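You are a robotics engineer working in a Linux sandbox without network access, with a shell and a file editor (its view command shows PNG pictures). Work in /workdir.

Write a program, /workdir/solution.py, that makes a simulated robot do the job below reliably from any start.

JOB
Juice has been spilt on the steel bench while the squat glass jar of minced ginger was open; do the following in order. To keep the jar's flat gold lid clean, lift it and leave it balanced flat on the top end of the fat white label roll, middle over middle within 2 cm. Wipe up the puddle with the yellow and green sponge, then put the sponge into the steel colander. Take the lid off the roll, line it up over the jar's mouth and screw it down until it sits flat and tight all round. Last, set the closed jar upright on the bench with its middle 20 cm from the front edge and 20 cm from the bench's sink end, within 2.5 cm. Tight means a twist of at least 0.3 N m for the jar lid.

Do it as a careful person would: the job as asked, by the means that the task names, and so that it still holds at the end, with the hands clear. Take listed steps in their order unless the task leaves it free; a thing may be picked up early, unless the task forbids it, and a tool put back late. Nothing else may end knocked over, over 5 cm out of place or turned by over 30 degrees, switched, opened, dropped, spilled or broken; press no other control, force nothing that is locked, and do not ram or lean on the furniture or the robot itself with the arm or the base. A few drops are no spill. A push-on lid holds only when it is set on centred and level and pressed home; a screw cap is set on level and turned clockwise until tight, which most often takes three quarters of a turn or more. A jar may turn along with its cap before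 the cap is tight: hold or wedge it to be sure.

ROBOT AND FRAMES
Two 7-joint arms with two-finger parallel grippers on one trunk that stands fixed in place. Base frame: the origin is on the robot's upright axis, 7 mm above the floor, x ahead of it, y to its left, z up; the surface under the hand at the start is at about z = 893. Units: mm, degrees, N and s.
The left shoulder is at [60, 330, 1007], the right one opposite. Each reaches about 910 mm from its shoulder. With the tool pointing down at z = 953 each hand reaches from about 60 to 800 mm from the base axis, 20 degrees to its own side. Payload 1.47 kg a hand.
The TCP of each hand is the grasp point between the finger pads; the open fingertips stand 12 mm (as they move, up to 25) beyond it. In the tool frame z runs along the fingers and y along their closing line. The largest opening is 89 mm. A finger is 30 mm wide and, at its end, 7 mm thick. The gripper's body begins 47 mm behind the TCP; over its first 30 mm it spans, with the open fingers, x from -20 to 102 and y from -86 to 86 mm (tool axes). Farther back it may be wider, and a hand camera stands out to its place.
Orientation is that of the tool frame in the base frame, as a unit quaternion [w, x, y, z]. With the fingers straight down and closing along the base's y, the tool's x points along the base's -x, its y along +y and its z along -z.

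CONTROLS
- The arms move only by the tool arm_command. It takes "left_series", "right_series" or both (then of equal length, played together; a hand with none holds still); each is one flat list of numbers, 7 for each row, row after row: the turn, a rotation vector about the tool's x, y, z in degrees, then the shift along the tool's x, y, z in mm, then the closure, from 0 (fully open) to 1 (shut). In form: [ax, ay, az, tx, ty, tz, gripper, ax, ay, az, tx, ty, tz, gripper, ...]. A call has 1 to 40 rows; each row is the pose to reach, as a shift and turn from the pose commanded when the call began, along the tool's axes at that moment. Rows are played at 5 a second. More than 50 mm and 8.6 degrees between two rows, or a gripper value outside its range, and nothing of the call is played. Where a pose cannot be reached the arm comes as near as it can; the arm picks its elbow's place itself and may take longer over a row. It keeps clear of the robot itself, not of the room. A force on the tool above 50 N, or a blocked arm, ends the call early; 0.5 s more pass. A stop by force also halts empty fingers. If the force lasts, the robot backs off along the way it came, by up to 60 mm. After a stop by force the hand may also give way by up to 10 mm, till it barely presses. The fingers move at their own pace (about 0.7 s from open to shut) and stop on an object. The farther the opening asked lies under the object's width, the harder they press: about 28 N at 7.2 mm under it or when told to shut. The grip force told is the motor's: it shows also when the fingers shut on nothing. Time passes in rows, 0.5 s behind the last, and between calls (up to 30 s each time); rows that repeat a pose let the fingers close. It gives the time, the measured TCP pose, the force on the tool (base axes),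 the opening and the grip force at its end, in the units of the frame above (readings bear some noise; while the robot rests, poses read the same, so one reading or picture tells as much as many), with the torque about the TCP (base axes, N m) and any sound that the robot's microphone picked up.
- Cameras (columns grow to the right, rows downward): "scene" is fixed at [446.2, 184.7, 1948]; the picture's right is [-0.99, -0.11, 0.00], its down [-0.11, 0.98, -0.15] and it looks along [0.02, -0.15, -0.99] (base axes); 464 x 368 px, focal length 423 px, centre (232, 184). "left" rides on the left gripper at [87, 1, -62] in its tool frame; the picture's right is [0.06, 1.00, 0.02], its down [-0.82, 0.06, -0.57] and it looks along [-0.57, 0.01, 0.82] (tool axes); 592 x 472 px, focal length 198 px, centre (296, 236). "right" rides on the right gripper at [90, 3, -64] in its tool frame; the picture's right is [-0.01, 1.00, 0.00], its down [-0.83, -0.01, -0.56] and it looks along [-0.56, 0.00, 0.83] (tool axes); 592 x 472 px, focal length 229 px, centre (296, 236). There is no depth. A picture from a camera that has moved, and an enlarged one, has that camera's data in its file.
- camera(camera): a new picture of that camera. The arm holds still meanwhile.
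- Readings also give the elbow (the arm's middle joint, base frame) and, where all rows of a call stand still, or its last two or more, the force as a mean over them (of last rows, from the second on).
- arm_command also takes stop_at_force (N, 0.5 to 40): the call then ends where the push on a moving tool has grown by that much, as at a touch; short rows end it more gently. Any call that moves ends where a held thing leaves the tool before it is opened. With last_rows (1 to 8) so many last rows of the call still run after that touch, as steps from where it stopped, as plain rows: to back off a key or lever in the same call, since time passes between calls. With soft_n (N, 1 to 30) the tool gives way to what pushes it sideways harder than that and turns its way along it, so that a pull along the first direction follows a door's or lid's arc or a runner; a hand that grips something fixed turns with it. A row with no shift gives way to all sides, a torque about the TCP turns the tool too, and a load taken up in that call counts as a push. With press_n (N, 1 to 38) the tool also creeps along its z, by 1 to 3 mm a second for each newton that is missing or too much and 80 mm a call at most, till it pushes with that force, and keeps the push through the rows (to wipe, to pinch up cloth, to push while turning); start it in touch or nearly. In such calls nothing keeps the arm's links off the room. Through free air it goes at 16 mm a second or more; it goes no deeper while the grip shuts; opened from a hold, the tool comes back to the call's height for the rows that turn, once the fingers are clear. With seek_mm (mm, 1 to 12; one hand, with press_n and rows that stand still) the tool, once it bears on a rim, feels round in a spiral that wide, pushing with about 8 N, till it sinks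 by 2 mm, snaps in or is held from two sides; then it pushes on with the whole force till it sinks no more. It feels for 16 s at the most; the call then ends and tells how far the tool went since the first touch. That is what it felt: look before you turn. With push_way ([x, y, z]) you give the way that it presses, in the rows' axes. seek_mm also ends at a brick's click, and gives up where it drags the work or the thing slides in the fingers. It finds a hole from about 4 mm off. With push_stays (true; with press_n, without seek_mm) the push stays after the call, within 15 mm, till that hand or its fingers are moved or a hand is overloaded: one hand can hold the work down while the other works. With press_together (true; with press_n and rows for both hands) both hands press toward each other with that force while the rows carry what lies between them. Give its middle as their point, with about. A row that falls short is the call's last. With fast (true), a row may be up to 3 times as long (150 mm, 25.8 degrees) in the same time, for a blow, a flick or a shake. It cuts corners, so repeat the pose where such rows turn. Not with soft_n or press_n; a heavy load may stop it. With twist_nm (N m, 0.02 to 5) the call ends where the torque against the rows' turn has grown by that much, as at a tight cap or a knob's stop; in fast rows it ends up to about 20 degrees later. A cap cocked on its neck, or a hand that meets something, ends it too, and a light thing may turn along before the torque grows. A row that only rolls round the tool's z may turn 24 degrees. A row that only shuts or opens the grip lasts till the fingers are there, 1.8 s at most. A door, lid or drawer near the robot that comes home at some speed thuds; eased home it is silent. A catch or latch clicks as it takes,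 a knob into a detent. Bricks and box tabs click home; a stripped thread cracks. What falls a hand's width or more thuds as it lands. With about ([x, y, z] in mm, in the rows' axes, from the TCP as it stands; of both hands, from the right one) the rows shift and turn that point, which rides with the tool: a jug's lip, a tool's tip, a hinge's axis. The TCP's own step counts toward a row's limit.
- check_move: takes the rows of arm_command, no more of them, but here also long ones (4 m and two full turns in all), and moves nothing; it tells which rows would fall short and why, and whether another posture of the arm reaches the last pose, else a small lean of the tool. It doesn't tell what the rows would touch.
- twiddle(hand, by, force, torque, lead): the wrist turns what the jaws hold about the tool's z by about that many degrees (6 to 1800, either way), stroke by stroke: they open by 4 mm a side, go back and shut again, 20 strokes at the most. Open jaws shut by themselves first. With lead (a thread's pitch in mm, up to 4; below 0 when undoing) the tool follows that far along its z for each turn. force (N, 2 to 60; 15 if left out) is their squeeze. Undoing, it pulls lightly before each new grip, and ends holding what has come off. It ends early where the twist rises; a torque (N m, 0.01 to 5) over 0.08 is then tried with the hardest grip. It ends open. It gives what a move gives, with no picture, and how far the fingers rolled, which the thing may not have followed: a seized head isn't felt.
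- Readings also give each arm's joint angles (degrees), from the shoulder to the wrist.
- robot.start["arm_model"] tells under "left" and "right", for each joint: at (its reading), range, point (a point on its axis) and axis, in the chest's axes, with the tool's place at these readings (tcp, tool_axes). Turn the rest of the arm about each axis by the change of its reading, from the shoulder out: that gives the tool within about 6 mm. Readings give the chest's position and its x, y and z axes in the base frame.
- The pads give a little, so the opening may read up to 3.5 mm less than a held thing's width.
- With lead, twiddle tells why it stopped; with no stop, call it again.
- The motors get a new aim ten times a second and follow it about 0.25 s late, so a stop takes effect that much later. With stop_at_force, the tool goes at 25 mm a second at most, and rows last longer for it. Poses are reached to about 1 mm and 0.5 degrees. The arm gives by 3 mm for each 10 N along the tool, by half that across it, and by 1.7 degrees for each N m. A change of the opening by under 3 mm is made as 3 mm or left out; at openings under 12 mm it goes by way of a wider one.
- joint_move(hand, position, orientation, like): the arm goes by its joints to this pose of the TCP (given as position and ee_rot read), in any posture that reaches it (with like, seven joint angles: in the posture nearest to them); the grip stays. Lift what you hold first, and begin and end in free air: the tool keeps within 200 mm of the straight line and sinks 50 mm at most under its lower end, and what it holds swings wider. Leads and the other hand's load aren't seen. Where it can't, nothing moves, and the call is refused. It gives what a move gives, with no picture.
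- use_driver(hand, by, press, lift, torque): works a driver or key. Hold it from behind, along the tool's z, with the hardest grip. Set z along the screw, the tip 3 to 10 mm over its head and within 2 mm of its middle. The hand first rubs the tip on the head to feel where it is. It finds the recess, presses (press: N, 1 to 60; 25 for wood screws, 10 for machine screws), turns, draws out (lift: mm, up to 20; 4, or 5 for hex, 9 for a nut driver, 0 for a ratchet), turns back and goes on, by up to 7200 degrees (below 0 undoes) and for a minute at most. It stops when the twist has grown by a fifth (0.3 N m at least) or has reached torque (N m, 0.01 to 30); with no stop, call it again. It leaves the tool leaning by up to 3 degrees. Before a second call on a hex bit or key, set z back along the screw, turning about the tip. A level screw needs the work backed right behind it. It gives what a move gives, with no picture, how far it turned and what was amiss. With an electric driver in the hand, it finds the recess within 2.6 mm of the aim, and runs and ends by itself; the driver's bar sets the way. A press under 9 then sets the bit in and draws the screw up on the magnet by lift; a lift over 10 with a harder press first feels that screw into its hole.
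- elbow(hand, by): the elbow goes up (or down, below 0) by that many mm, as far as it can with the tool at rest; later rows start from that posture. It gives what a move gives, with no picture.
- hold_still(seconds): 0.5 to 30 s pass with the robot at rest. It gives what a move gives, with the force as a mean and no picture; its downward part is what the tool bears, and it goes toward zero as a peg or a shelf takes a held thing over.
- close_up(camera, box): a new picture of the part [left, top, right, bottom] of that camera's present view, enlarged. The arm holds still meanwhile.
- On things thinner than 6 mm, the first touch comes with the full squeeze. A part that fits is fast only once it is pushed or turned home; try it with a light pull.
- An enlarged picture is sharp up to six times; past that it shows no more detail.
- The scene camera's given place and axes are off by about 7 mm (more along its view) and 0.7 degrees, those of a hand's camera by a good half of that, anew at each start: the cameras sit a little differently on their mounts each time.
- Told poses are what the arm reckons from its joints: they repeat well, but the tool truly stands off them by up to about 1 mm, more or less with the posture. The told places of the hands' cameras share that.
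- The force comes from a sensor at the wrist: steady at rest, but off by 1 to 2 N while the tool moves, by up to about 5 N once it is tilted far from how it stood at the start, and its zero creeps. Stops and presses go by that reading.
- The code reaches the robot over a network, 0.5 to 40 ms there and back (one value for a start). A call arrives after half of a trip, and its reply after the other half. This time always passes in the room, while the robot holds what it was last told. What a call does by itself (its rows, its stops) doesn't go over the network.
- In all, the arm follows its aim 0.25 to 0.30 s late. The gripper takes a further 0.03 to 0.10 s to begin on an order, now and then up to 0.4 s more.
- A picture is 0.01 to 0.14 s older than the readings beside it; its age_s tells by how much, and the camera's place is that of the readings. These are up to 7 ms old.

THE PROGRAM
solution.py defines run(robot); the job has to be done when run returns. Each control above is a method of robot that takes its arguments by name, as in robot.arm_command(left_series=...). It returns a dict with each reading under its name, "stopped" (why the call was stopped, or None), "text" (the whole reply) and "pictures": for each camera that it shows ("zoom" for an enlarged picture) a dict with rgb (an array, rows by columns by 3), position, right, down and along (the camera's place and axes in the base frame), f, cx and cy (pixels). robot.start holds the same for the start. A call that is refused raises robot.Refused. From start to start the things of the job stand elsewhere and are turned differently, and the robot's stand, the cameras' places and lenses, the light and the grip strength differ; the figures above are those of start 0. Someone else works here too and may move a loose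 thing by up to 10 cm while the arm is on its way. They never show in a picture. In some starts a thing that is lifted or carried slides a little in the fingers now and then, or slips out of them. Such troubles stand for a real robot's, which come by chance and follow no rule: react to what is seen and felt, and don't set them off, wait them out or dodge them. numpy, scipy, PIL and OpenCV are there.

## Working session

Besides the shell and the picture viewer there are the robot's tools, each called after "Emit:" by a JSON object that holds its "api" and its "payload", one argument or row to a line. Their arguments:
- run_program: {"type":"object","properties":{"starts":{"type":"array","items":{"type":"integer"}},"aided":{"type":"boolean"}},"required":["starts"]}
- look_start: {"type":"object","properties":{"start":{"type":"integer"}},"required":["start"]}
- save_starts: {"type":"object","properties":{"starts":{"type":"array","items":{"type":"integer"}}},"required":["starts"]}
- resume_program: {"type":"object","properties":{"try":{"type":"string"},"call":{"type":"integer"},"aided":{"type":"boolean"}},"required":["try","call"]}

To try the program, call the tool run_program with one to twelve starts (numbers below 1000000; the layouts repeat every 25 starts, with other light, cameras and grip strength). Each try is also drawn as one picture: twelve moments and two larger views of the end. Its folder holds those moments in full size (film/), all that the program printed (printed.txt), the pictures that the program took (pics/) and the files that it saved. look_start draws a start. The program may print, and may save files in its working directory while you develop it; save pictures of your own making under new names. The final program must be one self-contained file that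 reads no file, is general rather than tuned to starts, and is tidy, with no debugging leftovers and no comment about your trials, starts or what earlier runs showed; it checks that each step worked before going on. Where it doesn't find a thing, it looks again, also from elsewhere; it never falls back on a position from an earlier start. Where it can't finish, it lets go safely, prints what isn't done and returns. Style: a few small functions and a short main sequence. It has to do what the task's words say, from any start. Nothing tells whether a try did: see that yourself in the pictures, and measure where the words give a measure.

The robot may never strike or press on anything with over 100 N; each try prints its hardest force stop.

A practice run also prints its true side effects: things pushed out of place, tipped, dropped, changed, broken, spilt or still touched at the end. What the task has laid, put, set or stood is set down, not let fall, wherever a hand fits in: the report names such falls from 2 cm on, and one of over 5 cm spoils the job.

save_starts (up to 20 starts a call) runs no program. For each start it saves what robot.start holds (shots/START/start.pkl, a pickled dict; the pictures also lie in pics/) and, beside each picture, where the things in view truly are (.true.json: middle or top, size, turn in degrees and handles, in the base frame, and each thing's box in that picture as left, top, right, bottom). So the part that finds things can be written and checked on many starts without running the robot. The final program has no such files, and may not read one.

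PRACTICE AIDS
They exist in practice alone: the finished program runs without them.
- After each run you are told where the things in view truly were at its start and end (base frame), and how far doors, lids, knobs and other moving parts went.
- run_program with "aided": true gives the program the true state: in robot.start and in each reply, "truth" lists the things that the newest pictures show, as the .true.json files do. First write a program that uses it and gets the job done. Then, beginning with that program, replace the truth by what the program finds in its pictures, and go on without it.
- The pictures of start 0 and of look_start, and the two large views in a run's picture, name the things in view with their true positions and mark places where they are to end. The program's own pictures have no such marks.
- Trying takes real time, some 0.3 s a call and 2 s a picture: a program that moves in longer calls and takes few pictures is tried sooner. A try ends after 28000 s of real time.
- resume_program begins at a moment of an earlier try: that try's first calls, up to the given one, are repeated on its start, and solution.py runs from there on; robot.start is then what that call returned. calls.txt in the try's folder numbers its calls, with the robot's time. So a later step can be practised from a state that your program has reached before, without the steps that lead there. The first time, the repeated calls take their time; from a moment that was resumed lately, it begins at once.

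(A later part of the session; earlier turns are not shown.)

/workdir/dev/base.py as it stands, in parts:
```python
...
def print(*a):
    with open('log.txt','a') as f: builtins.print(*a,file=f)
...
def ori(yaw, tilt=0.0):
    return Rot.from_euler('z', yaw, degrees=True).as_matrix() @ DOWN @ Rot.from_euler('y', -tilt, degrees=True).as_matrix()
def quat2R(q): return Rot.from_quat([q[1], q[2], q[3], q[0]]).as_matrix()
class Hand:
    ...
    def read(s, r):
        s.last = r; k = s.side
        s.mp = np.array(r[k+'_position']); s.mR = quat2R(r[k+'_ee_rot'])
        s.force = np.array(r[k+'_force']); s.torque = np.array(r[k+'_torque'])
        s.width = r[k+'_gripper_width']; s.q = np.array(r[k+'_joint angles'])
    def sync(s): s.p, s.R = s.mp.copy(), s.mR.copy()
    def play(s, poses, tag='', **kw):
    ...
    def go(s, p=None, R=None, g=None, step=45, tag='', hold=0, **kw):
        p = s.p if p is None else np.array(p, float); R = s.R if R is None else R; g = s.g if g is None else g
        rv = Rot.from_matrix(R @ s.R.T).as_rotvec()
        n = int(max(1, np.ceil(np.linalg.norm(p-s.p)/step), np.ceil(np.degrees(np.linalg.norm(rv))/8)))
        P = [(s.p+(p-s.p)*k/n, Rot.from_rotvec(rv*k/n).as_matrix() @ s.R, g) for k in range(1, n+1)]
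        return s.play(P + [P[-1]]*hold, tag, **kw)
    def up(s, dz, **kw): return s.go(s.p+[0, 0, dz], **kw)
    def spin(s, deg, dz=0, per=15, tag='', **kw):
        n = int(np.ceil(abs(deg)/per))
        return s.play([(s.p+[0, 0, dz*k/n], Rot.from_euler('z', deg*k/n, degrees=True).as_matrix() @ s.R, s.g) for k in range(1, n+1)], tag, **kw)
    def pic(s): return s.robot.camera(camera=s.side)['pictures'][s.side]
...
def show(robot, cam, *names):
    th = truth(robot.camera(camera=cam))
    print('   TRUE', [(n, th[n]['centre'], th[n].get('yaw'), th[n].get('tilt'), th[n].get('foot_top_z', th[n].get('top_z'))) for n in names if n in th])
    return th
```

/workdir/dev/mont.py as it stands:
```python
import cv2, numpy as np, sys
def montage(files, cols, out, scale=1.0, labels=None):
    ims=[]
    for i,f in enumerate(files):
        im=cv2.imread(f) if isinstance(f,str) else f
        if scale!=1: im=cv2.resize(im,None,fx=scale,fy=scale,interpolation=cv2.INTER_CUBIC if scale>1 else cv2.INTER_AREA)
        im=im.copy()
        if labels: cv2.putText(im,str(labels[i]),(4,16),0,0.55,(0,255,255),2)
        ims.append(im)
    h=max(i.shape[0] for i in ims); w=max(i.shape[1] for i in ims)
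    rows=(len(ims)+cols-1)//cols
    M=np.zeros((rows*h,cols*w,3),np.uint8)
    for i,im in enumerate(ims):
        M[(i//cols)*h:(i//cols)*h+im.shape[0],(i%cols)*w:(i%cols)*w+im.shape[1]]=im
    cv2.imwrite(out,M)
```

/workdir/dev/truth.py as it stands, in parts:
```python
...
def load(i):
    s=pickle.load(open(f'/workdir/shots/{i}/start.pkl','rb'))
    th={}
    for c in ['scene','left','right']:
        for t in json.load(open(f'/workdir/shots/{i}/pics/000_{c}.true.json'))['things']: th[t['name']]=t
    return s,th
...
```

```bash
cd /workdir; grep -v "^ left\|^ right" runs/*5_start19/log.txt | sed 's/aerr.*F=/F=/; s/ q=.*stop=/ /' | cut -c1-190
```

```text
park right t=2.4 p=[ 331.  -299.3 1199.8] err=[ 1.   0.7 -0.2] F=[ 0.   0.  -0.4] T=[0. 0. 0.] w=88.7 gf=0.0 None []
centre left t=10.1 p=[472.1  44.4 959.1] err=[0.1 0.4 0.1] F=[ 0.   0.  -0.1] T=[ 0.   -0.02  0.  ] w=52.1 gf=27.9 None []
centre left t=17.8 p=[472.4  44.4 959. ] err=[0.4 0.4 0. ] F=[-0.3  0.2  0.1] T=[-0.03 -0.02  0.  ] w=52.1 gf=28.0 None []
grip left t=27.5 p=[346.1  40.3 922.3] err=[ 0.1  0.3 -0.2] F=[-0.2  0.2 -0.2] T=[-0.03 -0.04  0.  ] w=56.0 gf=27.4 None []
grip left t=35.5 p=[346.5  40.3 922.4] err=[ 0.5  0.3 -0.1] F=[-0.3  0.1 -0.3] T=[-0.02 -0.04  0.  ] w=56.8 gf=28.4 None []
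roll 0 left t=42.5 p=[471.5  44.  984.4] err=[-0.5  0.  20.4] F=[-0.2  0.2  0.5] T=[-0.01 -0.01 -0.01] w=56.8 gf=27.9 stopped in row 17 (left hand): the force on the tool changed by as much 
   TRUE [('jar lid', [472.0, 45.0, 966.0], -137.0, 0, [960.0, 972.0]), ('full label roll', [473.0, 45.0, 930.0], 170.0, 0, [899.0, 961.0])]
   TRUE [('jar lid', [472.0, 45.0, 962.0], -137.0, 9, [952.0, 972.0]), ('full label roll', [473.0, 45.0, 930.0], 170.0, 0, [899.0, 961.0])]
grip left t=47.5 p=[472.9  44.1 980.4] err=[ 0.9  0.1 -0.6] F=[-0.3 -0.1 -0.4] T=[ 0.02 -0.04  0.  ] w=57.2 gf=27.8 None []
lift left t=49.1 p=[ 473.    44.6 1005.7] err=[ 1.   0.6 -0.3] F=[-0.3 -0.1 -0.5] T=[ 0.01 -0.03 -0.01] w=57.2 gf=27.4 None []
   TRUE [('jar lid', [472.0, 45.0, 987.0], -137.0, 9, [977.0, 998.0]), ('full label roll', [472.0, 46.0, 930.0], 169.0, 0, [899.0, 961.0])]
roll 1 left t=53.0 p=[472.7  45.3 988.7] err=[ 0.7  0.3 24.7] F=[-0.1 -0.1  0.3] T=[ 0.03 -0.03  0.  ] w=57.2 gf=27.6 stopped in row 13 (left hand): the force on the tool changed by as much 
   TRUE [('jar lid', [472.0, 46.0, 970.0], -137.0, 9, [960.0, 980.0]), ('full label roll', [472.0, 46.0, 930.0], 169.0, 0, [899.0, 961.0])]
   TRUE [('jar lid', [472.0, 46.0, 958.0], -137.0, 0, [953.0, 964.0]), ('full label roll', [472.0, 46.0, 930.0], 169.0, 0, [899.0, 961.0])]
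grip left t=57.0 p=[472.2  43.9 976.4] err=[ 0.2 -0.1 -0.6] F=[-0.3 -0.5 -0.2] T=[ 0.07 -0.04  0.  ] w=56.8 gf=27.3 None []
lift left t=58.5 p=[ 472.2   44.  1002. ] err=[0.2 0.  0. ] F=[-0.2  0.  -0.4] T=[-0.01 -0.02 -0.01] w=56.8 gf=28.0 None []
   TRUE [('jar lid', [473.0, 45.0, 984.0], -137.0, 0, [978.0, 989.0]), ('full label roll', [472.0, 45.0, 930.0], 169.0, 0, [899.0, 961.0])]
roll 2 left t=63.3 p=[472.3  45.9 984.8] err=[ 0.3 -0.1 20.8] F=[0.1 0.2 0.3] T=[0.   0.02 0.  ] w=56.8 gf=27.7 stopped in row 18 (left hand): the force on the tool changed by as much as was
   TRUE [('jar lid', [473.0, 47.0, 966.0], -137.0, 0, [961.0, 972.0]), ('full label roll', [472.0, 45.0, 930.0], 169.0, 0, [899.0, 961.0])]
   TRUE [('jar lid', [473.0, 47.0, 964.0], -137.0, 13, [950.0, 977.0]), ('full label roll', [472.0, 45.0, 930.0], 169.0, 0, [899.0, 961.0])]
grip left t=67.2 p=[471.8  44.5 982.7] err=[-0.2  0.5 -0.3] F=[-0.1 -0.2 -0.2] T=[ 0.02 -0.01  0.  ] w=10.8 gf=28.0 None []
lift left t=68.8 p=[ 471.7   44.2 1007.6] err=[-0.3  0.2 -0.4] F=[-0.4  0.  -0.4] T=[ 0.   -0.04 -0.01] w=10.4 gf=27.8 None []
   TRUE [('jar lid', [472.0, 44.0, 984.0], 179.0, 92, [944.0, 1024.0]), ('full label roll', [475.0, 6.0, 930.0], 167.0, 0, [899.0, 961.0])]
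roll 3 left t=74.8 p=[472.2  46.7 978.2] err=[ 0.2 -0.3 14.2] F=[-0.3  0.3  0. ] T=[-0.01 -0.01  0.  ] w=10.4 gf=27.2 stopped in row 24 (left hand): the force on the tool changed by as much 
   TRUE [('jar lid', [472.0, 47.0, 954.0], 179.0, 92, [914.0, 994.0]), ('full label roll', [475.0, 6.0, 930.0], 167.0, 0, [899.0, 961.0])]
   TRUE [('jar lid', [472.0, 87.0, 904.0], 133.0, 180, [899.0, 910.0]), ('full label roll', [474.0, -21.0, 930.0], 166.0, 0, [899.0, 961.0])]
```

```bash
cd /workdir && ls runs/005_start19/pics/*zoom*; cat runs/005_start19/pics/*zoom*.json | head -c 400; python3 -c "
import sys,glob; sys.path.insert(0,'dev')
from mont import *
f=sorted(glob.glob('runs/005_start19/pics/*zoom*.png'))[:3]
print(cv2.imread(f[0]).shape)
montage(f,3,'view/a.png',labels=[x[-14:] for x in f],scale=0.7)"
```

```text
runs/005_start19/pics/035_zoom.json
runs/005_start19/pics/035_zoom.png
runs/005_start19/pics/048_zoom.json
runs/005_start19/pics/048_zoom.png
runs/005_start19/pics/061_zoom.json
runs/005_start19/pics/061_zoom.png
runs/005_start19/pics/074_zoom.json
runs/005_start19/pics/074_zoom.png
{"position": [380.8, 45.1, 1070.6], "right": [0.0635, 0.9976, -0.0281], "down": [0.8757, -0.0422, 0.481], "along": [0.4787, -0.0551, -0.8763], "f": 824.4, "cx": 299.9, "cy": 259.6, "age_s": 0.019}{"position": [381.0, 45.8, 1075.1], "right": [0.063, 0.9977, -0.0276], "down": [0.8763, -0.042, 0.4799], "along": [0.4776, -0.0544, -0.8769], "f": 824.4, "cx": 299.9, "cy": 259.6, "age_s": 0.027}{"positio(472, 592, 3)
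```

View /workdir/view/a.png

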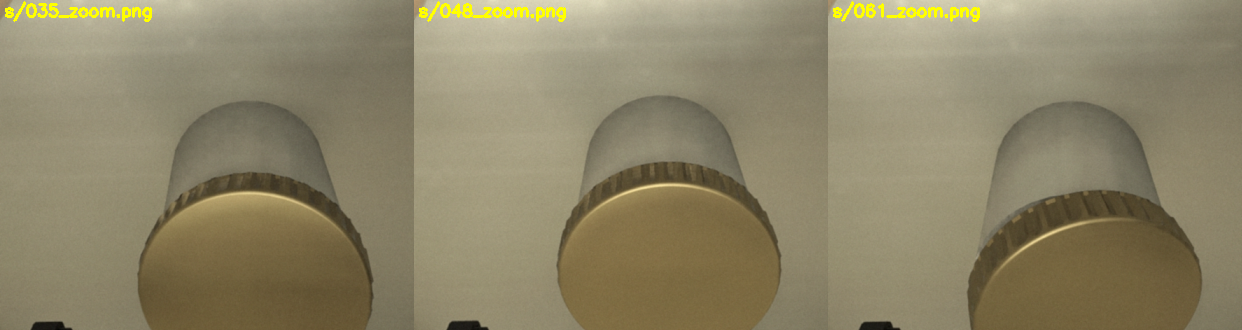

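```bash
cd /workdir && sed -n 19,24p runs/005_start19/calls.txt; cat > dev/e4.py <<'EOF'
def run(robot):
    L, R = Hand(robot, 'left'), Hand(robot, 'right')
    zb = 899; jar = np.array([387., 291, 923])
    L.go([jar[0], jar[1], zb+110], ori(10))
    L.spin(320)
    L.go([jar[0], jar[1], zb+80]); show(robot, 'left', 'jar lid', 'ginger jar')
    R.go([jar[0]-70, jar[1]-160, zb+175], ori(50, 35), tag='watch')
    R.go([jar[0]-70, jar[1]-160, zb+65], ori(50, 35), tag='watch')
    def zoom():
        c = R.pic(); d = np.array([c['right'], c['down'], c['along']]) @ (jar+[0,0,10]-c['position'])
        u, v = d[:2]/d[2]*c['f']+[c['cx'], c['cy']]
        robot.close_up(camera='right', box=[int(u-50), int(v-40), int(u+50), int(v+40)])
    zoom()
    L.up(-25, step=1, stop_at_force=3, tag='jar')
    show(robot, 'left', 'jar lid', 'ginger jar')
    zoom()
    for k in range(11):
        r = L.spin(-30, per=10, press_n=8, twist_nm=0.5, tag='spin')
        show(robot, 'left', 'jar lid', 'ginger jar')
    zoom()
EOF
cat dev/base.py dev/e4.py > solution.py
```

```text
19 32.4 s arm_command
20 34.0 s arm_command
21 35.5 s arm_command
22 36.6 s arm_command
23 38.6 s arm_command
24 42.5 s arm_command
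```

Emit:
{"api": "resume_program", "payload": {
  "try": "005_start19",
  "call": 22,
  "aided": true
}}

```text
start 19: the program ran to its end; ended at 68 s after 36 calls; force stops 0; side effects: ginger jar/cap is still touched; sponge was laid on the spill, not wiped over it; picture: runs/006_start19/film.png
truly, at the start (base frame, mm): jar lid middle [346.0, 40.0, 904.0], turned -137.0 degrees; full label roll middle [472.0, 44.0, 930.0], turned 170.0 degrees; sponge middle [584.0, -128.0, 915.0]; colander middle [709.0, 276.0, 961.0], turned -96.0 degrees; ginger jar middle [387.0, 291.0, 923.0], turned -84.0 degrees; packing bench top [659.0, 520.0, 899.0], turned -92.0 degrees
truly, at the end (base frame, mm): jar lid middle [389.0, 291.0, 945.0], turned -134.0 degrees; full label roll middle [473.0, 45.0, 930.0], turned 170.0 degrees; sponge middle [584.0, -128.0, 915.0]; colander middle [709.0, 276.0, 961.0], turned -96.0 degrees; ginger jar middle [389.0, 291.0, 923.0], turned 162.0 degrees; packing bench top [659.0, 520.0, 899.0], turned -92.0 degrees; strawberry middle [644.0, 502.0, 918.0], turned 14.0 degrees; mouldy strawberry middle [627.0, 531.0, 915.0], turned -169.0 degrees; strawberry middle [683.0, 506.0, 918.0], turned -163.0 degrees; returned clamshell lid middle [651.0, 551.0, 968.0], turned to -0.0 degrees (shut 0.0, open 150.0); returned clamshell middle [651.0, 551.0, 924.0], turned -74.0 degrees; strawberry middle [619.0, 595.0, 917.0], turned 16.0 degrees; strawberry middle [674.0, 562.0, 918.0], turned 16.0 degrees; strawberry middle [655.0, 597.0, 918.0], turned -166.0 degrees
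truly, parts that move: returned clamshell lid turns from 0 (shut) to 150 (open) degrees: -0 at the start, -0 to -0 on the way, -0 at the end
```

```bash
cd /workdir && cat > dev/lg.sh <<'EOF'
#!/bin/bash
d=$(ls -d /workdir/runs/* | tail -1)
grep -v "^ left\|^ right" $d/log.txt | sed 's/ err.*F=/ F=/; s/ q=.*stop=/ /; s/stopped in row//; s/the force on the tool changed by as much as was asked/force/; s/; the commanded pose now lies on the row.s line, as far along as the tool got//; s/\.0\([],]\)/\1/g; s/  */ /g' | cut -c1-${1:-260}
EOF
chmod +x dev/lg.sh; dev/lg.sh; python3 -c "
import sys,glob; sys.path.insert(0,'dev')
from mont import *
f=sorted(glob.glob(sorted(glob.glob('runs/*'))[-1]+'/pics/*zoom*.png'))[-3:]
montage(f,3,'view/a.png',labels=[x[-14:] for x in f],scale=0.9)"
```

```text
 TRUE [('jar lid', [387, 292, 961], -164, 0, [955, 966]), ('ginger jar', [387, 291, 923], -84, 0, [899, 947])]
watch right t=49.2 p=[ 316.1 129.9 1074.2] F=[-0.2 0.2 -0.5] T=[ 0.01 -0.05 0. ] w=88.7 gf=0.0 None []
watch right t=51.1 p=[314.9 129.6 964.6] F=[ 0.1 0.5 -0.4] T=[-0.03 -0.01 0.01] w=88.7 gf=0.0 None []
jar left t=55.1 p=[388.8 290.5 965.5] F=[-0.1 0.1 0. ] T=[-0.05 -0.08 0.01] w=56.4 gf=26.6 17 (left hand): force []
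 TRUE [('jar lid', [389, 291, 948], -164, 0, [942, 953]), ('ginger jar', [389, 291, 923], -83, 0, [899, 947])]
spin left t=56.3 p=[389.7 290.2 965.5] F=[ 0.3 -0.5 8.2] T=[-0.03 -0.05 0.03] w=56.4 gf=27.1 None []
 TRUE [('jar lid', [390, 291, 947], 166, 0, [942, 953]), ('ginger jar', [390, 291, 923], -95, 0, [899, 947])]
spin left t=57.4 p=[389.3 289.8 965.3] F=[-0.6 -1.9 8.5] T=[0.05 0.17 0.06] w=56.4 gf=26.6 None []
 TRUE [('jar lid', [390, 291, 947], 136, 0, [942, 953]), ('ginger jar', [390, 291, 923], -103, 0, [899, 947])]
spin left t=58.6 p=[389.3 289.7 965.1] F=[-1.3 -0.5 7.4] T=[0.02 0.11 0.04] w=56.4 gf=27.2 None []
 TRUE [('jar lid', [390, 291, 947], 106, 0, [941, 953]), ('ginger jar', [390, 291, 923], -117, 0, [899, 947])]
spin left t=59.8 p=[389.8 289.6 964.8] F=[ 0.4 -0.2 8.2] T=[0.03 0.12 0.05] w=56.4 gf=26.9 None []
 TRUE [('jar lid', [390, 291, 947], 76, 0, [941, 952]), ('ginger jar', [390, 291, 923], -124, 0, [899, 947])]
spin left t=60.9 p=[389.3 290.3 964.5] F=[-0.7 0.2 7.4] T=[-0.02 -0.03 0.04] w=56.4 gf=26.7 None []
 TRUE [('jar lid', [390, 291, 946], 46, 0, [941, 952]), ('ginger jar', [390, 291, 923], -135, 0, [899, 947])]
spin left t=62.1 p=[389.9 290.3 964.5] F=[-0.2 0.1 6.8] T=[-0.04 -0.02 0.03] w=56.4 gf=26.6 None []
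 TRUE [('jar lid', [390, 291, 946], 16, 0, [941, 952]), ('ginger jar', [390, 291, 923], -147, 0, [899, 947])]
spin left t=63.3 p=[390.1 290.2 964.2] F=[0. 0.1 7.9] T=[ 0.02 -0.03 0.05] w=56.4 gf=27.0 None []
 TRUE [('jar lid', [390, 291, 946], -14, 0, [941, 952]), ('ginger jar', [390, 291, 923], -159, 0, [899, 947])]
spin left t=64.5 p=[389.4 290.6 964. ] F=[0.4 1.1 6.7] T=[ 0.04 0.13 -0.01] w=56.4 gf=27.3 None []
 TRUE [('jar lid', [390, 291, 946], -44, 0, [940, 951]), ('ginger jar', [390, 291, 923], -168, 0, [899, 947])]
spin left t=65.7 p=[390. 290. 963.7] F=[-1. 0.5 9.2] T=[-0.04 -0.07 0.05] w=56.4 gf=26.8 None []
 TRUE [('jar lid', [390, 290, 946], -74, 0, [940, 951]), ('ginger jar', [390, 290, 923], -177, 0, [899, 947])]
spin left t=66.9 p=[389.9 290.3 963.5] F=[1.6 0.2 6.3] T=[-0.01 -0.07 0.03] w=56.4 gf=27.0 None []
 TRUE [('jar lid', [390, 291, 945], -104, 0, [940, 951]), ('ginger jar', [390, 291, 923], 170, 0, [899, 947])]
spin left t=68.0 p=[389.7 290.1 963.2] F=[-1.8 0.7 9.9] T=[-0.04 -0.06 0.02] w=56.4 gf=27.1 None []
 TRUE [('jar lid', [389, 291, 945], -134, 0, [940, 951]), ('ginger jar', [389, 291, 923], 162, 0, [899, 947])]
```

View /workdir/view/a.png

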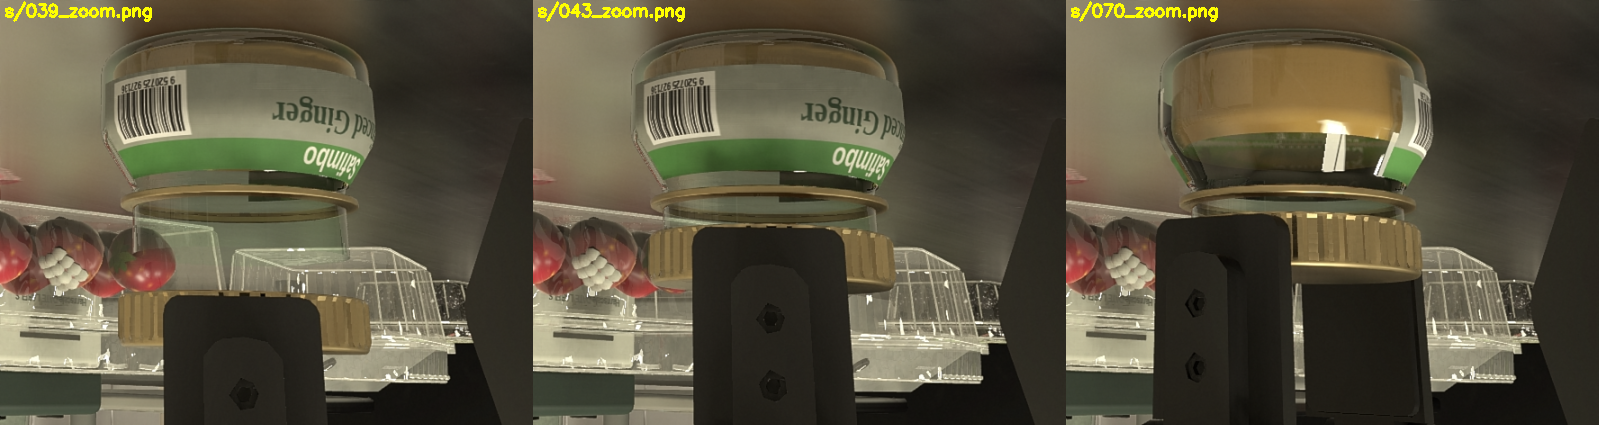

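```bash
cd /workdir && tail -2 runs/006_start19/calls.txt; cat > dev/e5.py <<'EOF'
def run(robot):
    L, R = Hand(robot, 'left'), Hand(robot, 'right')
    zb = 899; jar = np.array([389., 291, 923])
    def zoom():
        c = R.pic(); d = np.array([c['right'], c['down'], c['along']]) @ (jar+[0,0,10]-c['position'])
        u, v = d[:2]/d[2]*c['f']+[c['cx'], c['cy']]
        robot.close_up(camera='right', box=[int(u-50), int(v-40), int(u+50), int(v+40)])
    L.go(g=0.2)
    L.spin(320, per=22)
    L.go(g=1, tag='grip')
    for k in range(10):
        r = L.spin(-30, per=5, press_n=[15,15,15,20,20,20,25,25,30,30][k], twist_nm=0.6, tag='spin')
        show(robot, 'left', 'jar lid', 'ginger jar')
    zoom()
EOF
cat dev/base.py dev/e5.py > solution.py
```

```text
57 68.1 s camera
58 68.1 s close_up
```

Emit:
{"api": "resume_program", "payload": {
  "try": "006_start19",
  "call": 58,
  "aided": true
}}

```text
start 19: the program ran to its end; ended at 91 s after 25 calls; force stops 0; side effects: ginger jar is still touched; ginger jar/cap is still touched; sponge was laid on the spill, not wiped over it; picture: runs/007_start19/film.png
truly, at the start (base frame, mm): jar lid middle [346.0, 40.0, 904.0], turned -137.0 degrees; full label roll middle [472.0, 44.0, 930.0], turned 170.0 degrees; sponge middle [584.0, -128.0, 915.0]; colander middle [709.0, 276.0, 961.0], turned -96.0 degrees; ginger jar middle [387.0, 291.0, 923.0], turned -84.0 degrees; packing bench top [659.0, 520.0, 899.0], turned -92.0 degrees
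truly, at the end (base frame, mm): jar lid middle [395.0, 290.0, 945.0], turned -70.0 degrees; full label roll middle [473.0, 45.0, 930.0], turned 170.0 degrees; sponge middle [584.0, -128.0, 915.0]; colander middle [709.0, 276.0, 961.0], turned -96.0 degrees; ginger jar middle [395.0, 290.0, 923.0], turned -84.0 degrees; packing bench top [659.0, 520.0, 899.0], turned -92.0 degrees; strawberry middle [644.0, 502.0, 918.0], turned 14.0 degrees; mouldy strawberry middle [627.0, 531.0, 915.0], turned -169.0 degrees; strawberry middle [683.0, 506.0, 918.0], turned -163.0 degrees; returned clamshell lid middle [651.0, 551.0, 968.0], turned to -0.0 degrees (shut 0.0, open 150.0); returned clamshell middle [651.0, 551.0, 924.0], turned -74.0 degrees; strawberry middle [619.0, 595.0, 917.0], turned 16.0 degrees; strawberry middle [674.0, 562.0, 918.0], turned 16.0 degrees
truly, parts that move: returned clamshell lid turns from 0 (shut) to 150 (open) degrees: -0 at the start, -0 to -0 on the way, -0 at the end
```

```bash
cd /workdir && dev/lg.sh
```

```text
grip left t=73.4 p=[387.9 290.7 958.4] F=[-0.2 -0.3 -0.2] T=[ 0.04 -0.05 -0.01] w=56.8 gf=27.6 None []
spin left t=75.2 p=[391.7 289.6 958.2] F=[ 0.6 -2. 14. ] T=[-0.06 0.11 0.05] w=56.8 gf=27.7 None []
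 TRUE [('jar lid', [392, 290, 946], -162, 0, [940, 951]), ('ginger jar', [392, 290, 923], 119, 0, [899, 947])]
spin left t=77.0 p=[391.9 289.5 957.9] F=[ 1.4 -2.3 13.4] T=[-0.03 0.19 0.06] w=56.8 gf=27.5 None []
 TRUE [('jar lid', [392, 289, 945], 168, 0, [940, 951]), ('ginger jar', [392, 289, 923], 118, 0, [899, 947])]
spin left t=78.7 p=[392.2 289.5 957.4] F=[ 1.1 -2. 15.1] T=[0.03 0.23 0.06] w=56.8 gf=28.1 None []
 TRUE [('jar lid', [392, 289, 945], 138, 0, [939, 950]), ('ginger jar', [392, 289, 923], 118, 0, [899, 947])]
spin left t=80.5 p=[392.5 289.5 956.8] F=[-0.3 -0.3 18.7] T=[-0.01 0.05 0.12] w=56.8 gf=27.4 None []
 TRUE [('jar lid', [392, 290, 945], 109, 0, [939, 950]), ('ginger jar', [392, 290, 923], 94, 0, [899, 947])]
spin left t=82.3 p=[392.8 289.6 956.1] F=[ 0. -0.5 19.8] T=[0. 0.04 0.12] w=56.8 gf=27.5 None []
 TRUE [('jar lid', [392, 290, 945], 79, 0, [939, 950]), ('ginger jar', [392, 290, 923], 65, 0, [899, 947])]
spin left t=84.0 p=[392.8 290. 955.2] F=[ 0.7 0.7 19.9] T=[0. 0.04 0.12] w=56.8 gf=27.8 None []
 TRUE [('jar lid', [392, 291, 945], 49, 0, [939, 950]), ('ginger jar', [392, 291, 923], 35, 0, [899, 947])]
spin left t=85.8 p=[393.6 289.6 953.4] F=[ 0.5 -0.1 23.4] T=[-0.01 0.07 0.15] w=56.8 gf=27.9 None []
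 TRUE [('jar lid', [393, 291, 945], 20, 0, [939, 950]), ('ginger jar', [393, 291, 923], 6, 0, [899, 947])]
spin left t=87.6 p=[393.6 289.5 951.3] F=[ 2.2 -0.2 21.5] T=[-0.04 0.13 0.12] w=56.8 gf=27.6 None []
 TRUE [('jar lid', [394, 291, 945], -9, 0, [939, 950]), ('ginger jar', [394, 291, 923], -24, 0, [899, 947])]
spin left t=89.3 p=[394.4 289.3 948.2] F=[-1. 0.9 29.8] T=[-0.12 -0.08 0.17] w=56.8 gf=28.0 None []
 TRUE [('jar lid', [395, 291, 945], -39, 0, [939, 950]), ('ginger jar', [395, 291, 923], -53, 0, [899, 947])]
spin left t=91.1 p=[394.7 289.1 947.8] F=[-0.7 0.5 30.1] T=[0. 0.06 0.2 ] w=56.8 gf=27.8 None []
 TRUE [('jar lid', [395, 290, 945], -70, 0, [939, 950]), ('ginger jar', [395, 290, 923], -84, 0, [899, 947])]
```

```bash
cd /workdir && cat >> dev/base.py <<'EOF'
FLIP = np.diag([-1.0, -1.0, 1.0])
def zoom(robot, cam, P, half=50):
    c = robot.camera(camera=cam)['pictures'][cam]; d = np.array([c['right'], c['down'], c['along']]) @ (np.array(P)-c['position'])
    u, v = d[:2]/d[2]*c['f']+[c['cx'], c['cy']]
    return robot.close_up(camera=cam, box=[int(u-half), int(v-half*.8), int(u+half), int(v+half*.8)])
EOF
cat > dev/kin.py <<'EOF'
import numpy as np, pickle
from scipy.spatial.transform import Rotation as Rot
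M=pickle.load(open('/workdir/shots/0/start.pkl','rb'))['arm_model']
def fk(side,q):
    m=M[side]; R=np.eye(3); t=np.zeros(3); pts=[]; ax=[]
    for i in range(7):
        p=np.array(m['point'][i]); a=np.array(m['axis'][i])
        pts.append(R@p+t+[0,0,1007]); ax.append(R@a)
        Q=Rot.from_rotvec(a*np.radians(q[i]-m['at'][i])).as_matrix()
        t=t+R@(p-Q@p); R=R@Q
    return R@np.array(m['tcp'])+t+[0,0,1007], R@np.array(m['tool_axes']).T, np.array(pts), np.array(ax)
def ik(side,q,p,R,it=200):
    q=np.array(q,float)
    for _ in range(it):
        P,Q,pts,ax=fk(side,q)
        e=np.r_[(p-P)/300,Rot.from_matrix(R@Q.T).as_rotvec()]
        if np.linalg.norm(e)<1e-4: break
        e*=min(1,0.05/np.linalg.norm(e))
        J=np.r_[np.cross(ax,P-pts).T/300,ax.T]
        q+=np.degrees(J.T@np.linalg.solve(J@J.T+1e-4*np.eye(6),e))
    return q,np.linalg.norm(p-P),pts
EOF
python3 -c "
import sys; sys.path.insert(0,'dev')
exec(open('dev/base.py').read()); print=builtins.print
from kin import *; from truth import load
np.set_printoptions(precision=0)
for W in [(290,60),(346,60),(404,-72),(330,-40)]:
  for yaw in (-90,-70):
    q,e,pts=ik('left',M['left']['at'],np.array([W[0],W[1]+150,1100]),ori(90))
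    q,e,pts=ik('left',q,np.array([W[0],W[1]+10,925]),ori(yaw,70)@FLIP)
    print(W,yaw,q,round(e),pts[3],pts[4])
C=[]
for i in range(40):
    s,_=load(i)
    for h in ('left','right'):
        R=quat2R(s[h+'_ee_rot']); c=s['pictures'][h]
        C.append(np.r_[R.T@(c['position']-s[h+'_position']),100*R.T@c['along'],100*R.T@c['right']])
print(np.min(C,0),np.max(C,0))
"
cat > dev/e6.py <<'EOF'
def run(robot):
    L, R = Hand(robot, 'left'), Hand(robot, 'right')
    zb = 899; W = np.array([346., 60, zb])
    L.up(15, step=8, tag='lift'); L.sync()
    R.up(120); R.go([330, -200, zb+200], ori(0))
    L.go([W[0], W[1], L.p[2]], ori(10), step=25)
    L.up(-20, step=2, stop_at_force=3, tag='down'); L.go(g=0.1); L.up(60)
    th = show(robot, 'left', 'jar lid', 'ginger jar')
    W[:2] = th['ginger jar']['centre'][:2]
    L.go([W[0], W[1]+130, zb+200], ori(90), g=0)
    R.go([346, -150, zb+330], ori(-20, 0))
    R.spin(-250, per=22)
    R.go([346, -120, zb+330], ori(90, 55), tag='look')
    R.pic()
    L.go(R=ori(180)); R.pic()
    L.go(R=ori(90))
    R.go([346, -150, zb+200], ori(90, 20), tag='look')
    H = ori(-90, 70) @ FLIP
    tcp = W + [0, 0, 21] - 10*H[:, 2]
    L.go(tcp + [0, 70, 100], H, tag='hold0')
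    L.go(tcp + [0, 60, 15], H, stop_at_force=5, tag='hold1')
    L.go(tcp, H, stop_at_force=5, tag='hold2')
    L.go(g=1, tag='hold')
    zoom(robot, 'scene', W+[0, 50, 80], 110)
    T = ori(110, 20)
    top = W + [0, 0, 42] - 21.5*T[:, 2]
    R.go(top - 40*T[:, 2] + [0, -20, 0], T, g=0.15, tag='top0')
    R.go(top, T, stop_at_force=5, tag='top1')
    R.go(g=1, tag='grip')
    zoom(robot, 'scene', W+[0, 0, 80], 90)
    L.pic(); R.pic()
    for a in (-20, 20, 30, 40, 50, 60, 70):
        Q = Rot.from_euler('z', -a, degrees=True).as_matrix()
        p = W + Q @ (top - W)
        print(a, robot.check_move(right_series=[float(x) for x in [*Rot.from_matrix(R.R.T @ Q @ T).as_rotvec(degrees=True), *(R.R.T @ (p-R.p)), 1]])['text'])
EOF
cat dev/base.py dev/e6.py > solution.py
```

```text
(290, 60) -90 [  53.  -32.  -37.  169.   82.   47. -139.] 0 [  14.  444. 1278.] [ 241.  282. 1064.]
(290, 60) -70 [  58.  -44.  -26.  175.  123.   25. -155.] 0 [  -8.  485. 1252.] [ 188.  255. 1074.]
(346, 60) -90 [  48.  -16.  -35.  158.   84.   59. -142.] 0 [  57.  379. 1301.] [ 300.  281. 1066.]
(346, 60) -70 [  61.  -31.  -36.  167.  115.   33. -153.] 0 [  32.  444. 1280.] [ 243.  254. 1073.]
(404, -72) -90 [  39.    6.   -8.  138.  103.   56. -142.] 0 [ 127.  285. 1294.] [ 357.  150. 1065.]
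(404, -72) -70 [  49.   -1.   -8.  144.  135.   40. -153.] 0 [  98.  298. 1300.] [ 300.  122. 1073.]
(330, -40) -90 [  51.   -8.  -17.  153.  106.   53. -145.] 0 [  77.  334. 1304.] [ 286.  181. 1068.]
(330, -40) -70 [  54.  -14.   -8.  158.  142.   37. -159.] 0 [  53.  353. 1304.] [ 233.  156. 1076.]
[ 83.  -7. -69. -59.  -7.  81. -11.  99. -11.] [ 95.   6. -61. -44.   7.  90.  11. 100.  11.]
```

Emit:
{"api": "resume_program", "payload": {
  "try": "006_start19",
  "call": 58,
  "aided": true
}}

```text
start 19: the program ran to its end; ended at 113 s after 37 calls; force stops 0; side effects: ginger jar is still touched; ginger jar/cap is still touched; sponge was laid on the spill, not wiped over it; picture: runs/008_start19/film.png
truly, at the start (base frame, mm): jar lid middle [346.0, 40.0, 904.0], turned -137.0 degrees; full label roll middle [472.0, 44.0, 930.0], turned 170.0 degrees; sponge middle [584.0, -128.0, 915.0]; colander middle [709.0, 276.0, 961.0], turned -96.0 degrees; ginger jar middle [387.0, 291.0, 923.0], turned -84.0 degrees; packing bench top [659.0, 520.0, 899.0], turned -92.0 degrees
truly, at the end (base frame, mm): jar lid middle [346.0, 59.0, 946.0], turned -121.0 degrees; full label roll middle [473.0, 45.0, 930.0], turned 170.0 degrees; sponge middle [584.0, -128.0, 915.0]; colander middle [709.0, 276.0, 961.0], turned -96.0 degrees; ginger jar middle [346.0, 59.0, 923.0], turned 136.0 degrees; packing bench top [659.0, 520.0, 899.0], turned -92.0 degrees
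truly, parts that move: returned clamshell lid turns from 0 (shut) to 150 (open) degrees: -0 at the start, -0 to -0 on the way, -0 at the end
```

```bash
cd /workdir && dev/lg.sh 330; grep "^hold\|^top\|^look" runs/008*/log.txt | grep -o "q=[^s]*"; python3 -c "
import sys,glob; sys.path.insert(0,'dev')
from mont import *
f=[x for x in sorted(glob.glob(sorted(glob.glob('runs/*'))[-1]+'/pics/*.png')) if 'scene' not in x][-6:]
montage(f,3,'view/a.png',labels=[x[-14:] for x in f])"
```

```text
lift left t=67.8 p=[388.8 290.5 972.5] F=[-0.3 0. -2.4] T=[ 0. -0.04 -0.01] w=56.0 gf=26.2 None []
down left t=76.0 p=[346. 59.7 962.7] F=[-0.1 -0.2 -2.5] T=[0.03 0. 0.01] w=56.0 gf=25.9 8 (left hand): force []
 TRUE [('jar lid', [346, 60, 946], -121, 0, [940, 951]), ('ginger jar', [346, 60, 923], 137, 0, [899, 947])]
look right t=87.3 p=[ 345.7 -120.1 1229.2] F=[ 0.1 0.1 -0.2] T=[0. 0.02 0.02] w=88.7 gf=0.0 None []
look right t=94.8 p=[ 345.4 -150.1 1099.6] F=[0.5 0.3 0.1] T=[-0.03 0.07 0.04] w=88.7 gf=0.1 None []
hold0 left t=97.1 p=[ 345.5 139.3 1022.8] F=[-0.3 0.1 -0.3] T=[-0.08 -0.09 -0.03] w=88.7 gf=0.1 None []
hold1 left t=101.1 p=[345.6 129.4 937.7] F=[-0.2 0.4 -0.3] T=[-0.09 -0.06 -0.06] w=88.7 gf=0.1 None []
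hold2 left t=104.1 p=[346.8 69.4 923.4] F=[-0.2 0.4 -0.3] T=[-0.1 -0.07 -0.05] w=88.7 gf=0.0 None []
hold left t=106.2 p=[346.7 69.4 923.5] F=[-0.1 0.5 -0.2] T=[-0.07 -0.11 -0.07] w=64.4 gf=28.2 None []
top0 right t=108.6 p=[352. 19.4 998.9] F=[ 0. -0.3 -0.1] T=[0.04 0.01 0. ] w=76.0 gf=0.0 None []
top1 right t=111.2 p=[347.8 52.5 961.9] F=[ 0.1 -0.1 0.2] T=[0.01 0.01 0.01] w=76.0 gf=0.1 None []
grip right t=112.9 p=[348.4 52.7 962.8] F=[2.7 1.5 1.3] T=[ 0.03 0.02 -0.01] w=56.4 gf=28.1 None []
-20 every row is in reach
20 every row is in reach
30 every row is in reach
40 every row is in reach
50 every row is in reach
60 every row is in reach
70 every row is in reach
q=[-10.5 -35.8   6.8 122.5  59.2  96.   89.7] 
q=[-15.5 -38.4  23.2 127.9  34.2  87.6  91.7] 
q=[  58.4  -56.3  -55.3  160.2   35.7   45.6 -100.8] 
q=[  70.5  -52.3  -71.9  163.8   38.2   35.5 -116.3] 
q=[  90.8  -55.9  -76.6  162.8   47.4   18.7 -121.3] 
q=[  90.8  -55.9  -76.6  162.8   47.4   18.7 -121.3] 
q=[-10.8 -14.7  48.4 124.3  34.2  63.7  92.2] 
q=[-10.4  -6.5  54.9 125.1  29.8  53.8  97.8] 
```

View /workdir/view/a.png

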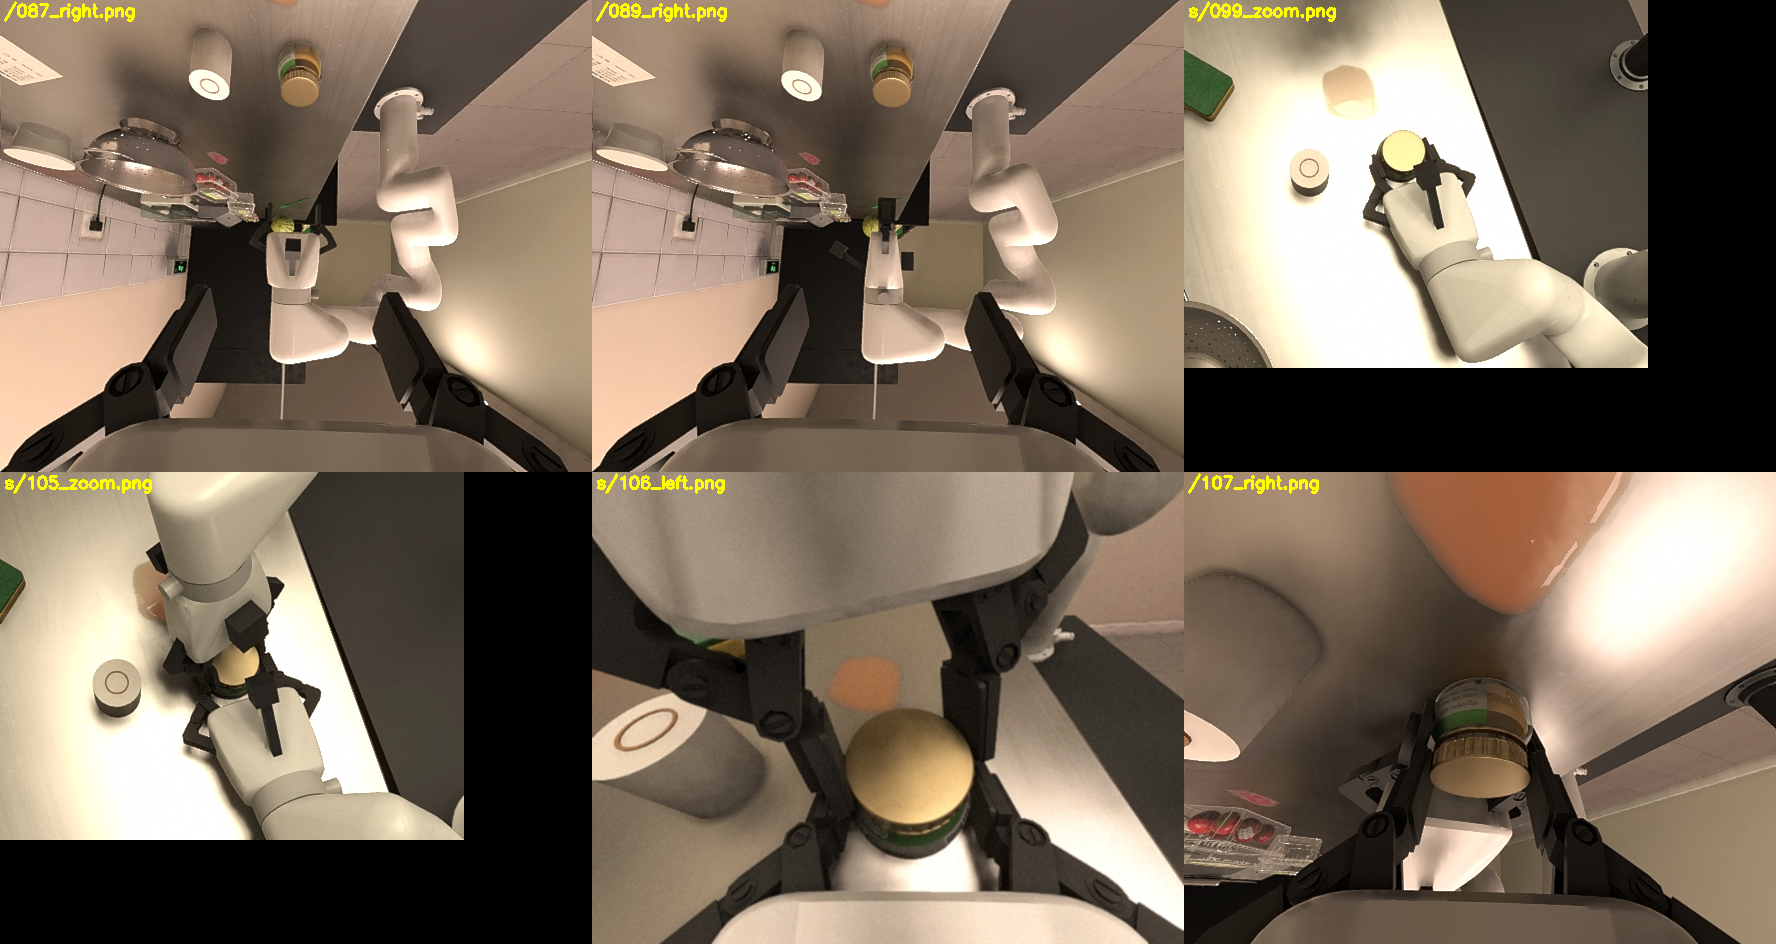

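```bash
cd /workdir && tail -1 runs/008_start19/calls.txt; cat > dev/e7.py <<'EOF'
def run(robot):
    L, R = Hand(robot, 'left'), Hand(robot, 'right')
    zb = 899; W = np.array([346., 59.5, zb])
    def turn(deg, per, **kw):
        n = int(np.ceil(abs(deg)/per)); P = []
        for k in range(1, n+1):
            Q = Rot.from_euler('z', deg*k/n, degrees=True).as_matrix()
            P.append((W + Q @ (R.p - W), Q @ R.R, R.g))
        r = R.play(P, f'turn{deg}', **kw)
        print('Y', np.degrees(np.arctan2(-R.mR[0,1], R.mR[1,1])).round(1), r['left_force'], r['left_torque'])
    turn(-60, 3, twist_nm=0.25)
    show(robot, 'left', 'jar lid', 'ginger jar')
    for k in range(4):
        turn(-2, 1, twist_nm=0.5)
        show(robot, 'left', 'jar lid', 'ginger jar')
        if R.torque[2] > 0.9: break
    R.go(g=0.2, tag='open'); R.go(g=1, tag='shut')
    show(robot, 'left', 'jar lid', 'ginger jar')
    for k in range(6):
        turn(2, 1)
        show(robot, 'left', 'jar lid', 'ginger jar')
    turn(-30, 1.5, twist_nm=0.6)
    show(robot, 'left', 'jar lid', 'ginger jar')
    turn(-20, 1.5)
    show(robot, 'left', 'jar lid', 'ginger jar')
EOF
cat dev/base.py dev/e7.py > solution.py
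```

```text
95 112.9 s check_move
```

Emit:
{"api": "resume_program", "payload": {
  "try": "008_start19",
  "call": 85,
  "aided": true
}}

```text
start 19: the program ran to its end; ended at 140 s after 29 calls; force stops 0; side effects: ginger jar is still touched; ginger jar/cap is still touched; sponge was laid on the spill, not wiped over it; picture: runs/009_start19/film.png
truly, at the start (base frame, mm): jar lid middle [346.0, 40.0, 904.0], turned -137.0 degrees; full label roll middle [472.0, 44.0, 930.0], turned 170.0 degrees; sponge middle [584.0, -128.0, 915.0]; colander middle [709.0, 276.0, 961.0], turned -96.0 degrees; ginger jar middle [387.0, 291.0, 923.0], turned -84.0 degrees; packing bench top [659.0, 520.0, 899.0], turned -92.0 degrees
truly, at the end (base frame, mm): jar lid middle [345.0, 59.0, 945.0], turned 152.0 degrees; full label roll middle [473.0, 45.0, 930.0], turned 170.0 degrees; sponge middle [584.0, -128.0, 915.0]; colander middle [709.0, 276.0, 961.0], turned -96.0 degrees; ginger jar middle [345.0, 59.0, 923.0], turned 135.0 degrees; packing bench top [659.0, 520.0, 899.0], turned -92.0 degrees
truly, parts that move: returned clamshell lid turns from 0 (shut) to 150 (open) degrees: -0 at the start, -0 to -0 on the way, -0 at the end
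```

```bash
cd /workdir && dev/lg.sh 330
```

```text
turn-60 right t=116.9 p=[342.7 52.7 962.4] F=[1.5 0.1 0.9] T=[-0.04 0.01 -0.06] w=56.4 gf=27.6 18 (right hand): the torque grew by the amount asked; the commanded pose is now the measured one []
Y 62.0 [-2, 0.2, 0.1] [-0.12, -0.09, 0]
 TRUE [('jar lid', [346, 59, 945], -169, 0, [940, 951]), ('ginger jar', [346, 59, 923], 136, 0, [899, 947])]
turn-2 right t=118.7 p=[342.6 53.2 962.4] F=[ 0.5 -1.9 0.6] T=[-0.23 0.08 0.24] w=56.4 gf=27.9 None []
Y 60.6 [-0.2, 2, 0.1] [-0.07, -0.09, -0.3]
 TRUE [('jar lid', [346, 59, 945], -170, 0, [940, 951]), ('ginger jar', [346, 59, 923], 136, 0, [899, 947])]
turn-2 right t=119.7 p=[342.2 53.2 962.5] F=[-0.4 -2.9 0.8] T=[-0.17 0.1 0.36] w=56.4 gf=27.6 None []
Y 58.8 [0.3, 3, 0] [-0.13, -0.08, -0.45]
 TRUE [('jar lid', [346, 59, 946], -172, 1, [940, 951]), ('ginger jar', [346, 59, 923], 135, 1, [898, 947])]
turn-2 right t=120.6 p=[341.7 53.3 962.6] F=[-0.3 -2.6 0.5] T=[-0.1 0.1 0.47] w=56.4 gf=27.3 None []
Y 56.9 [0, 3.3, -0.1] [-0.19, -0.08, -0.56]
 TRUE [('jar lid', [345, 59, 946], -174, 1, [940, 951]), ('ginger jar', [345, 59, 923], 135, 1, [898, 947])]
turn-2 right t=121.6 p=[341.3 53.3 962.7] F=[ 0.5 -3.7 0.5] T=[-0.05 0.16 0.51] w=56.4 gf=28.1 None []
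Y 54.7 [0, 4, 0.2] [-0.26, -0.2, -0.62]
 TRUE [('jar lid', [345, 59, 946], -176, 1, [939, 952]), ('ginger jar', [345, 59, 923], 135, 1, [898, 948])]
open right t=123.5 p=[341.7 52.7 962.7] F=[ 0.2 -0.1 0.1] T=[0.01 0.03 0.03] w=71.2 gf=0.0 None []
shut right t=125.0 p=[341.7 52.8 963.9] F=[-0.6 -0.7 2.7] T=[0.03 0.01 0.06] w=56.4 gf=27.8 None []
 TRUE [('jar lid', [346, 59, 946], -175, 1, [940, 952]), ('ginger jar', [346, 59, 923], 135, 1, [898, 948])]
turn2 right t=125.9 p=[341.5 53.2 963.8] F=[-0.3 -2.8 4.9] T=[ 0.01 0.24 -0.05] w=56.4 gf=27.5 None []
Y 55.6 [-0.1, 2.8, -0.6] [-0.39, -0.18, -0.03]
 TRUE [('jar lid', [346, 59, 946], -175, 1, [939, 952]), ('ginger jar', [346, 59, 923], 136, 1, [898, 947])]
turn2 right t=126.9 p=[342. 53.3 963.8] F=[ 0.5 -2.2 4.4] T=[-0.09 0.2 -0.06] w=56.4 gf=28.0 None []
Y 58.0 [-0.2, 3.5, -0.7] [-0.32, -0.22, 0.01]
 TRUE [('jar lid', [346, 59, 946], -172, 1, [940, 952]), ('ginger jar', [346, 59, 923], 136, 1, [898, 947])]
turn2 right t=127.9 p=[342.3 53.1 963.9] F=[-0.8 -3.4 4.9] T=[-0.05 0.2 -0.03] w=56.4 gf=27.9 None []
Y 59.6 [0.2, 3.4, -0.6] [-0.34, -0.09, 0]
 TRUE [('jar lid', [346, 59, 945], -171, 1, [940, 951]), ('ginger jar', [346, 60, 923], 136, 0, [898, 947])]
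turn2 right t=128.9 p=[342.5 52.8 963.9] F=[-0.4 -2.6 4.3] T=[-0.1 0.09 0.04] w=56.4 gf=28.4 None []
Y 61.8 [0.5, 3, -0.5] [-0.27, -0.14, -0.06]
 TRUE [('jar lid', [346, 59, 946], -168, 1, [940, 951]), ('ginger jar', [346, 59, 923], 136, 1, [898, 947])]
turn2 right t=129.9 p=[342.8 52.9 963.9] F=[-0.4 -3.6 4.7] T=[-0.01 0.11 -0.04] w=56.4 gf=27.5 None []
Y 63.8 [0.4, 3.4, -0.5] [-0.32, -0.11, 0.05]
 TRUE [('jar lid', [346, 59, 945], -167, 0, [940, 951]), ('ginger jar', [346, 59, 923], 136, 0, [898, 947])]
turn2 right t=130.9 p=[342.6 52.3 963.9] F=[ 1.1 -2.7 3.5] T=[-0.02 0.21 -0.02] w=56.4 gf=27.6 None []
Y 65.9 [-0.7, 2.4, -0.6] [-0.23, -0.29, 0.01]
 TRUE [('jar lid', [346, 59, 946], -164, 1, [940, 952]), ('ginger jar', [346, 59, 923], 136, 1, [898, 947])]
turn-30 right t=136.6 p=[339.7 54.5 963.8] F=[ 0.7 -2.3 3.5] T=[0. 0.25 0.07] w=56.4 gf=27.6 None []
Y 36.3 [-0.2, 2.9, -0.6] [-0.38, -0.27, -0.21]
 TRUE [('jar lid', [345, 59, 945], 166, 1, [939, 951]), ('ginger jar', [345, 59, 923], 135, 1, [898, 947])]
turn-20 right t=139.6 p=[339.1 56.2 963.4] F=[ 1. -2.3 2.6] T=[0.01 0.04 0.08] w=56.4 gf=27.4 None ["right hand out of reach, approached as far as the arm can: row 12 (row 12: the arm would meet the robot's body; short by 0.0 mm and 3.0 degrees)"]
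Y 22.2 [-1.3, 2.6, -0.3] [-0.28, -0.14, -0.17]
 TRUE [('jar lid', [345, 59, 945], 152, 0, [939, 951]), ('ginger jar', [345, 59, 923], 135, 0, [898, 947])]
```

```bash
cd /workdir && sed -n 68,78p runs/008_start19/calls.txt | tr '\n' ';'; cat > dev/e8.py <<'EOF'
def run(robot):
    L, R = Hand(robot, 'left'), Hand(robot, 'right')
    zb = 899
    L.go([346, 330, zb+200], ori(180))
    R.go([346, -150, zb+330], ori(90, 55))
    zoom(robot, 'right', L.mp + [0, 0, 90], 75); print(L.mp, L.mR.tolist())
    L.go(R=ori(90), g=0.3)
    zoom(robot, 'right', L.mp + [0, 0, 90], 75); print(L.mp, L.mR.tolist())
EOF
cat dev/base.py dev/e8.py > solution.py
```

```text
68 82.3 s arm_command;69 85.3 s arm_command;70 87.3 s arm_command;71 87.3 s camera;72 90.2 s arm_command;73 90.2 s camera;74 93.2 s arm_command;75 94.8 s arm_command;76 97.1 s arm_command;77 101.1 s arm_command;78 104.1 s arm_command;
```

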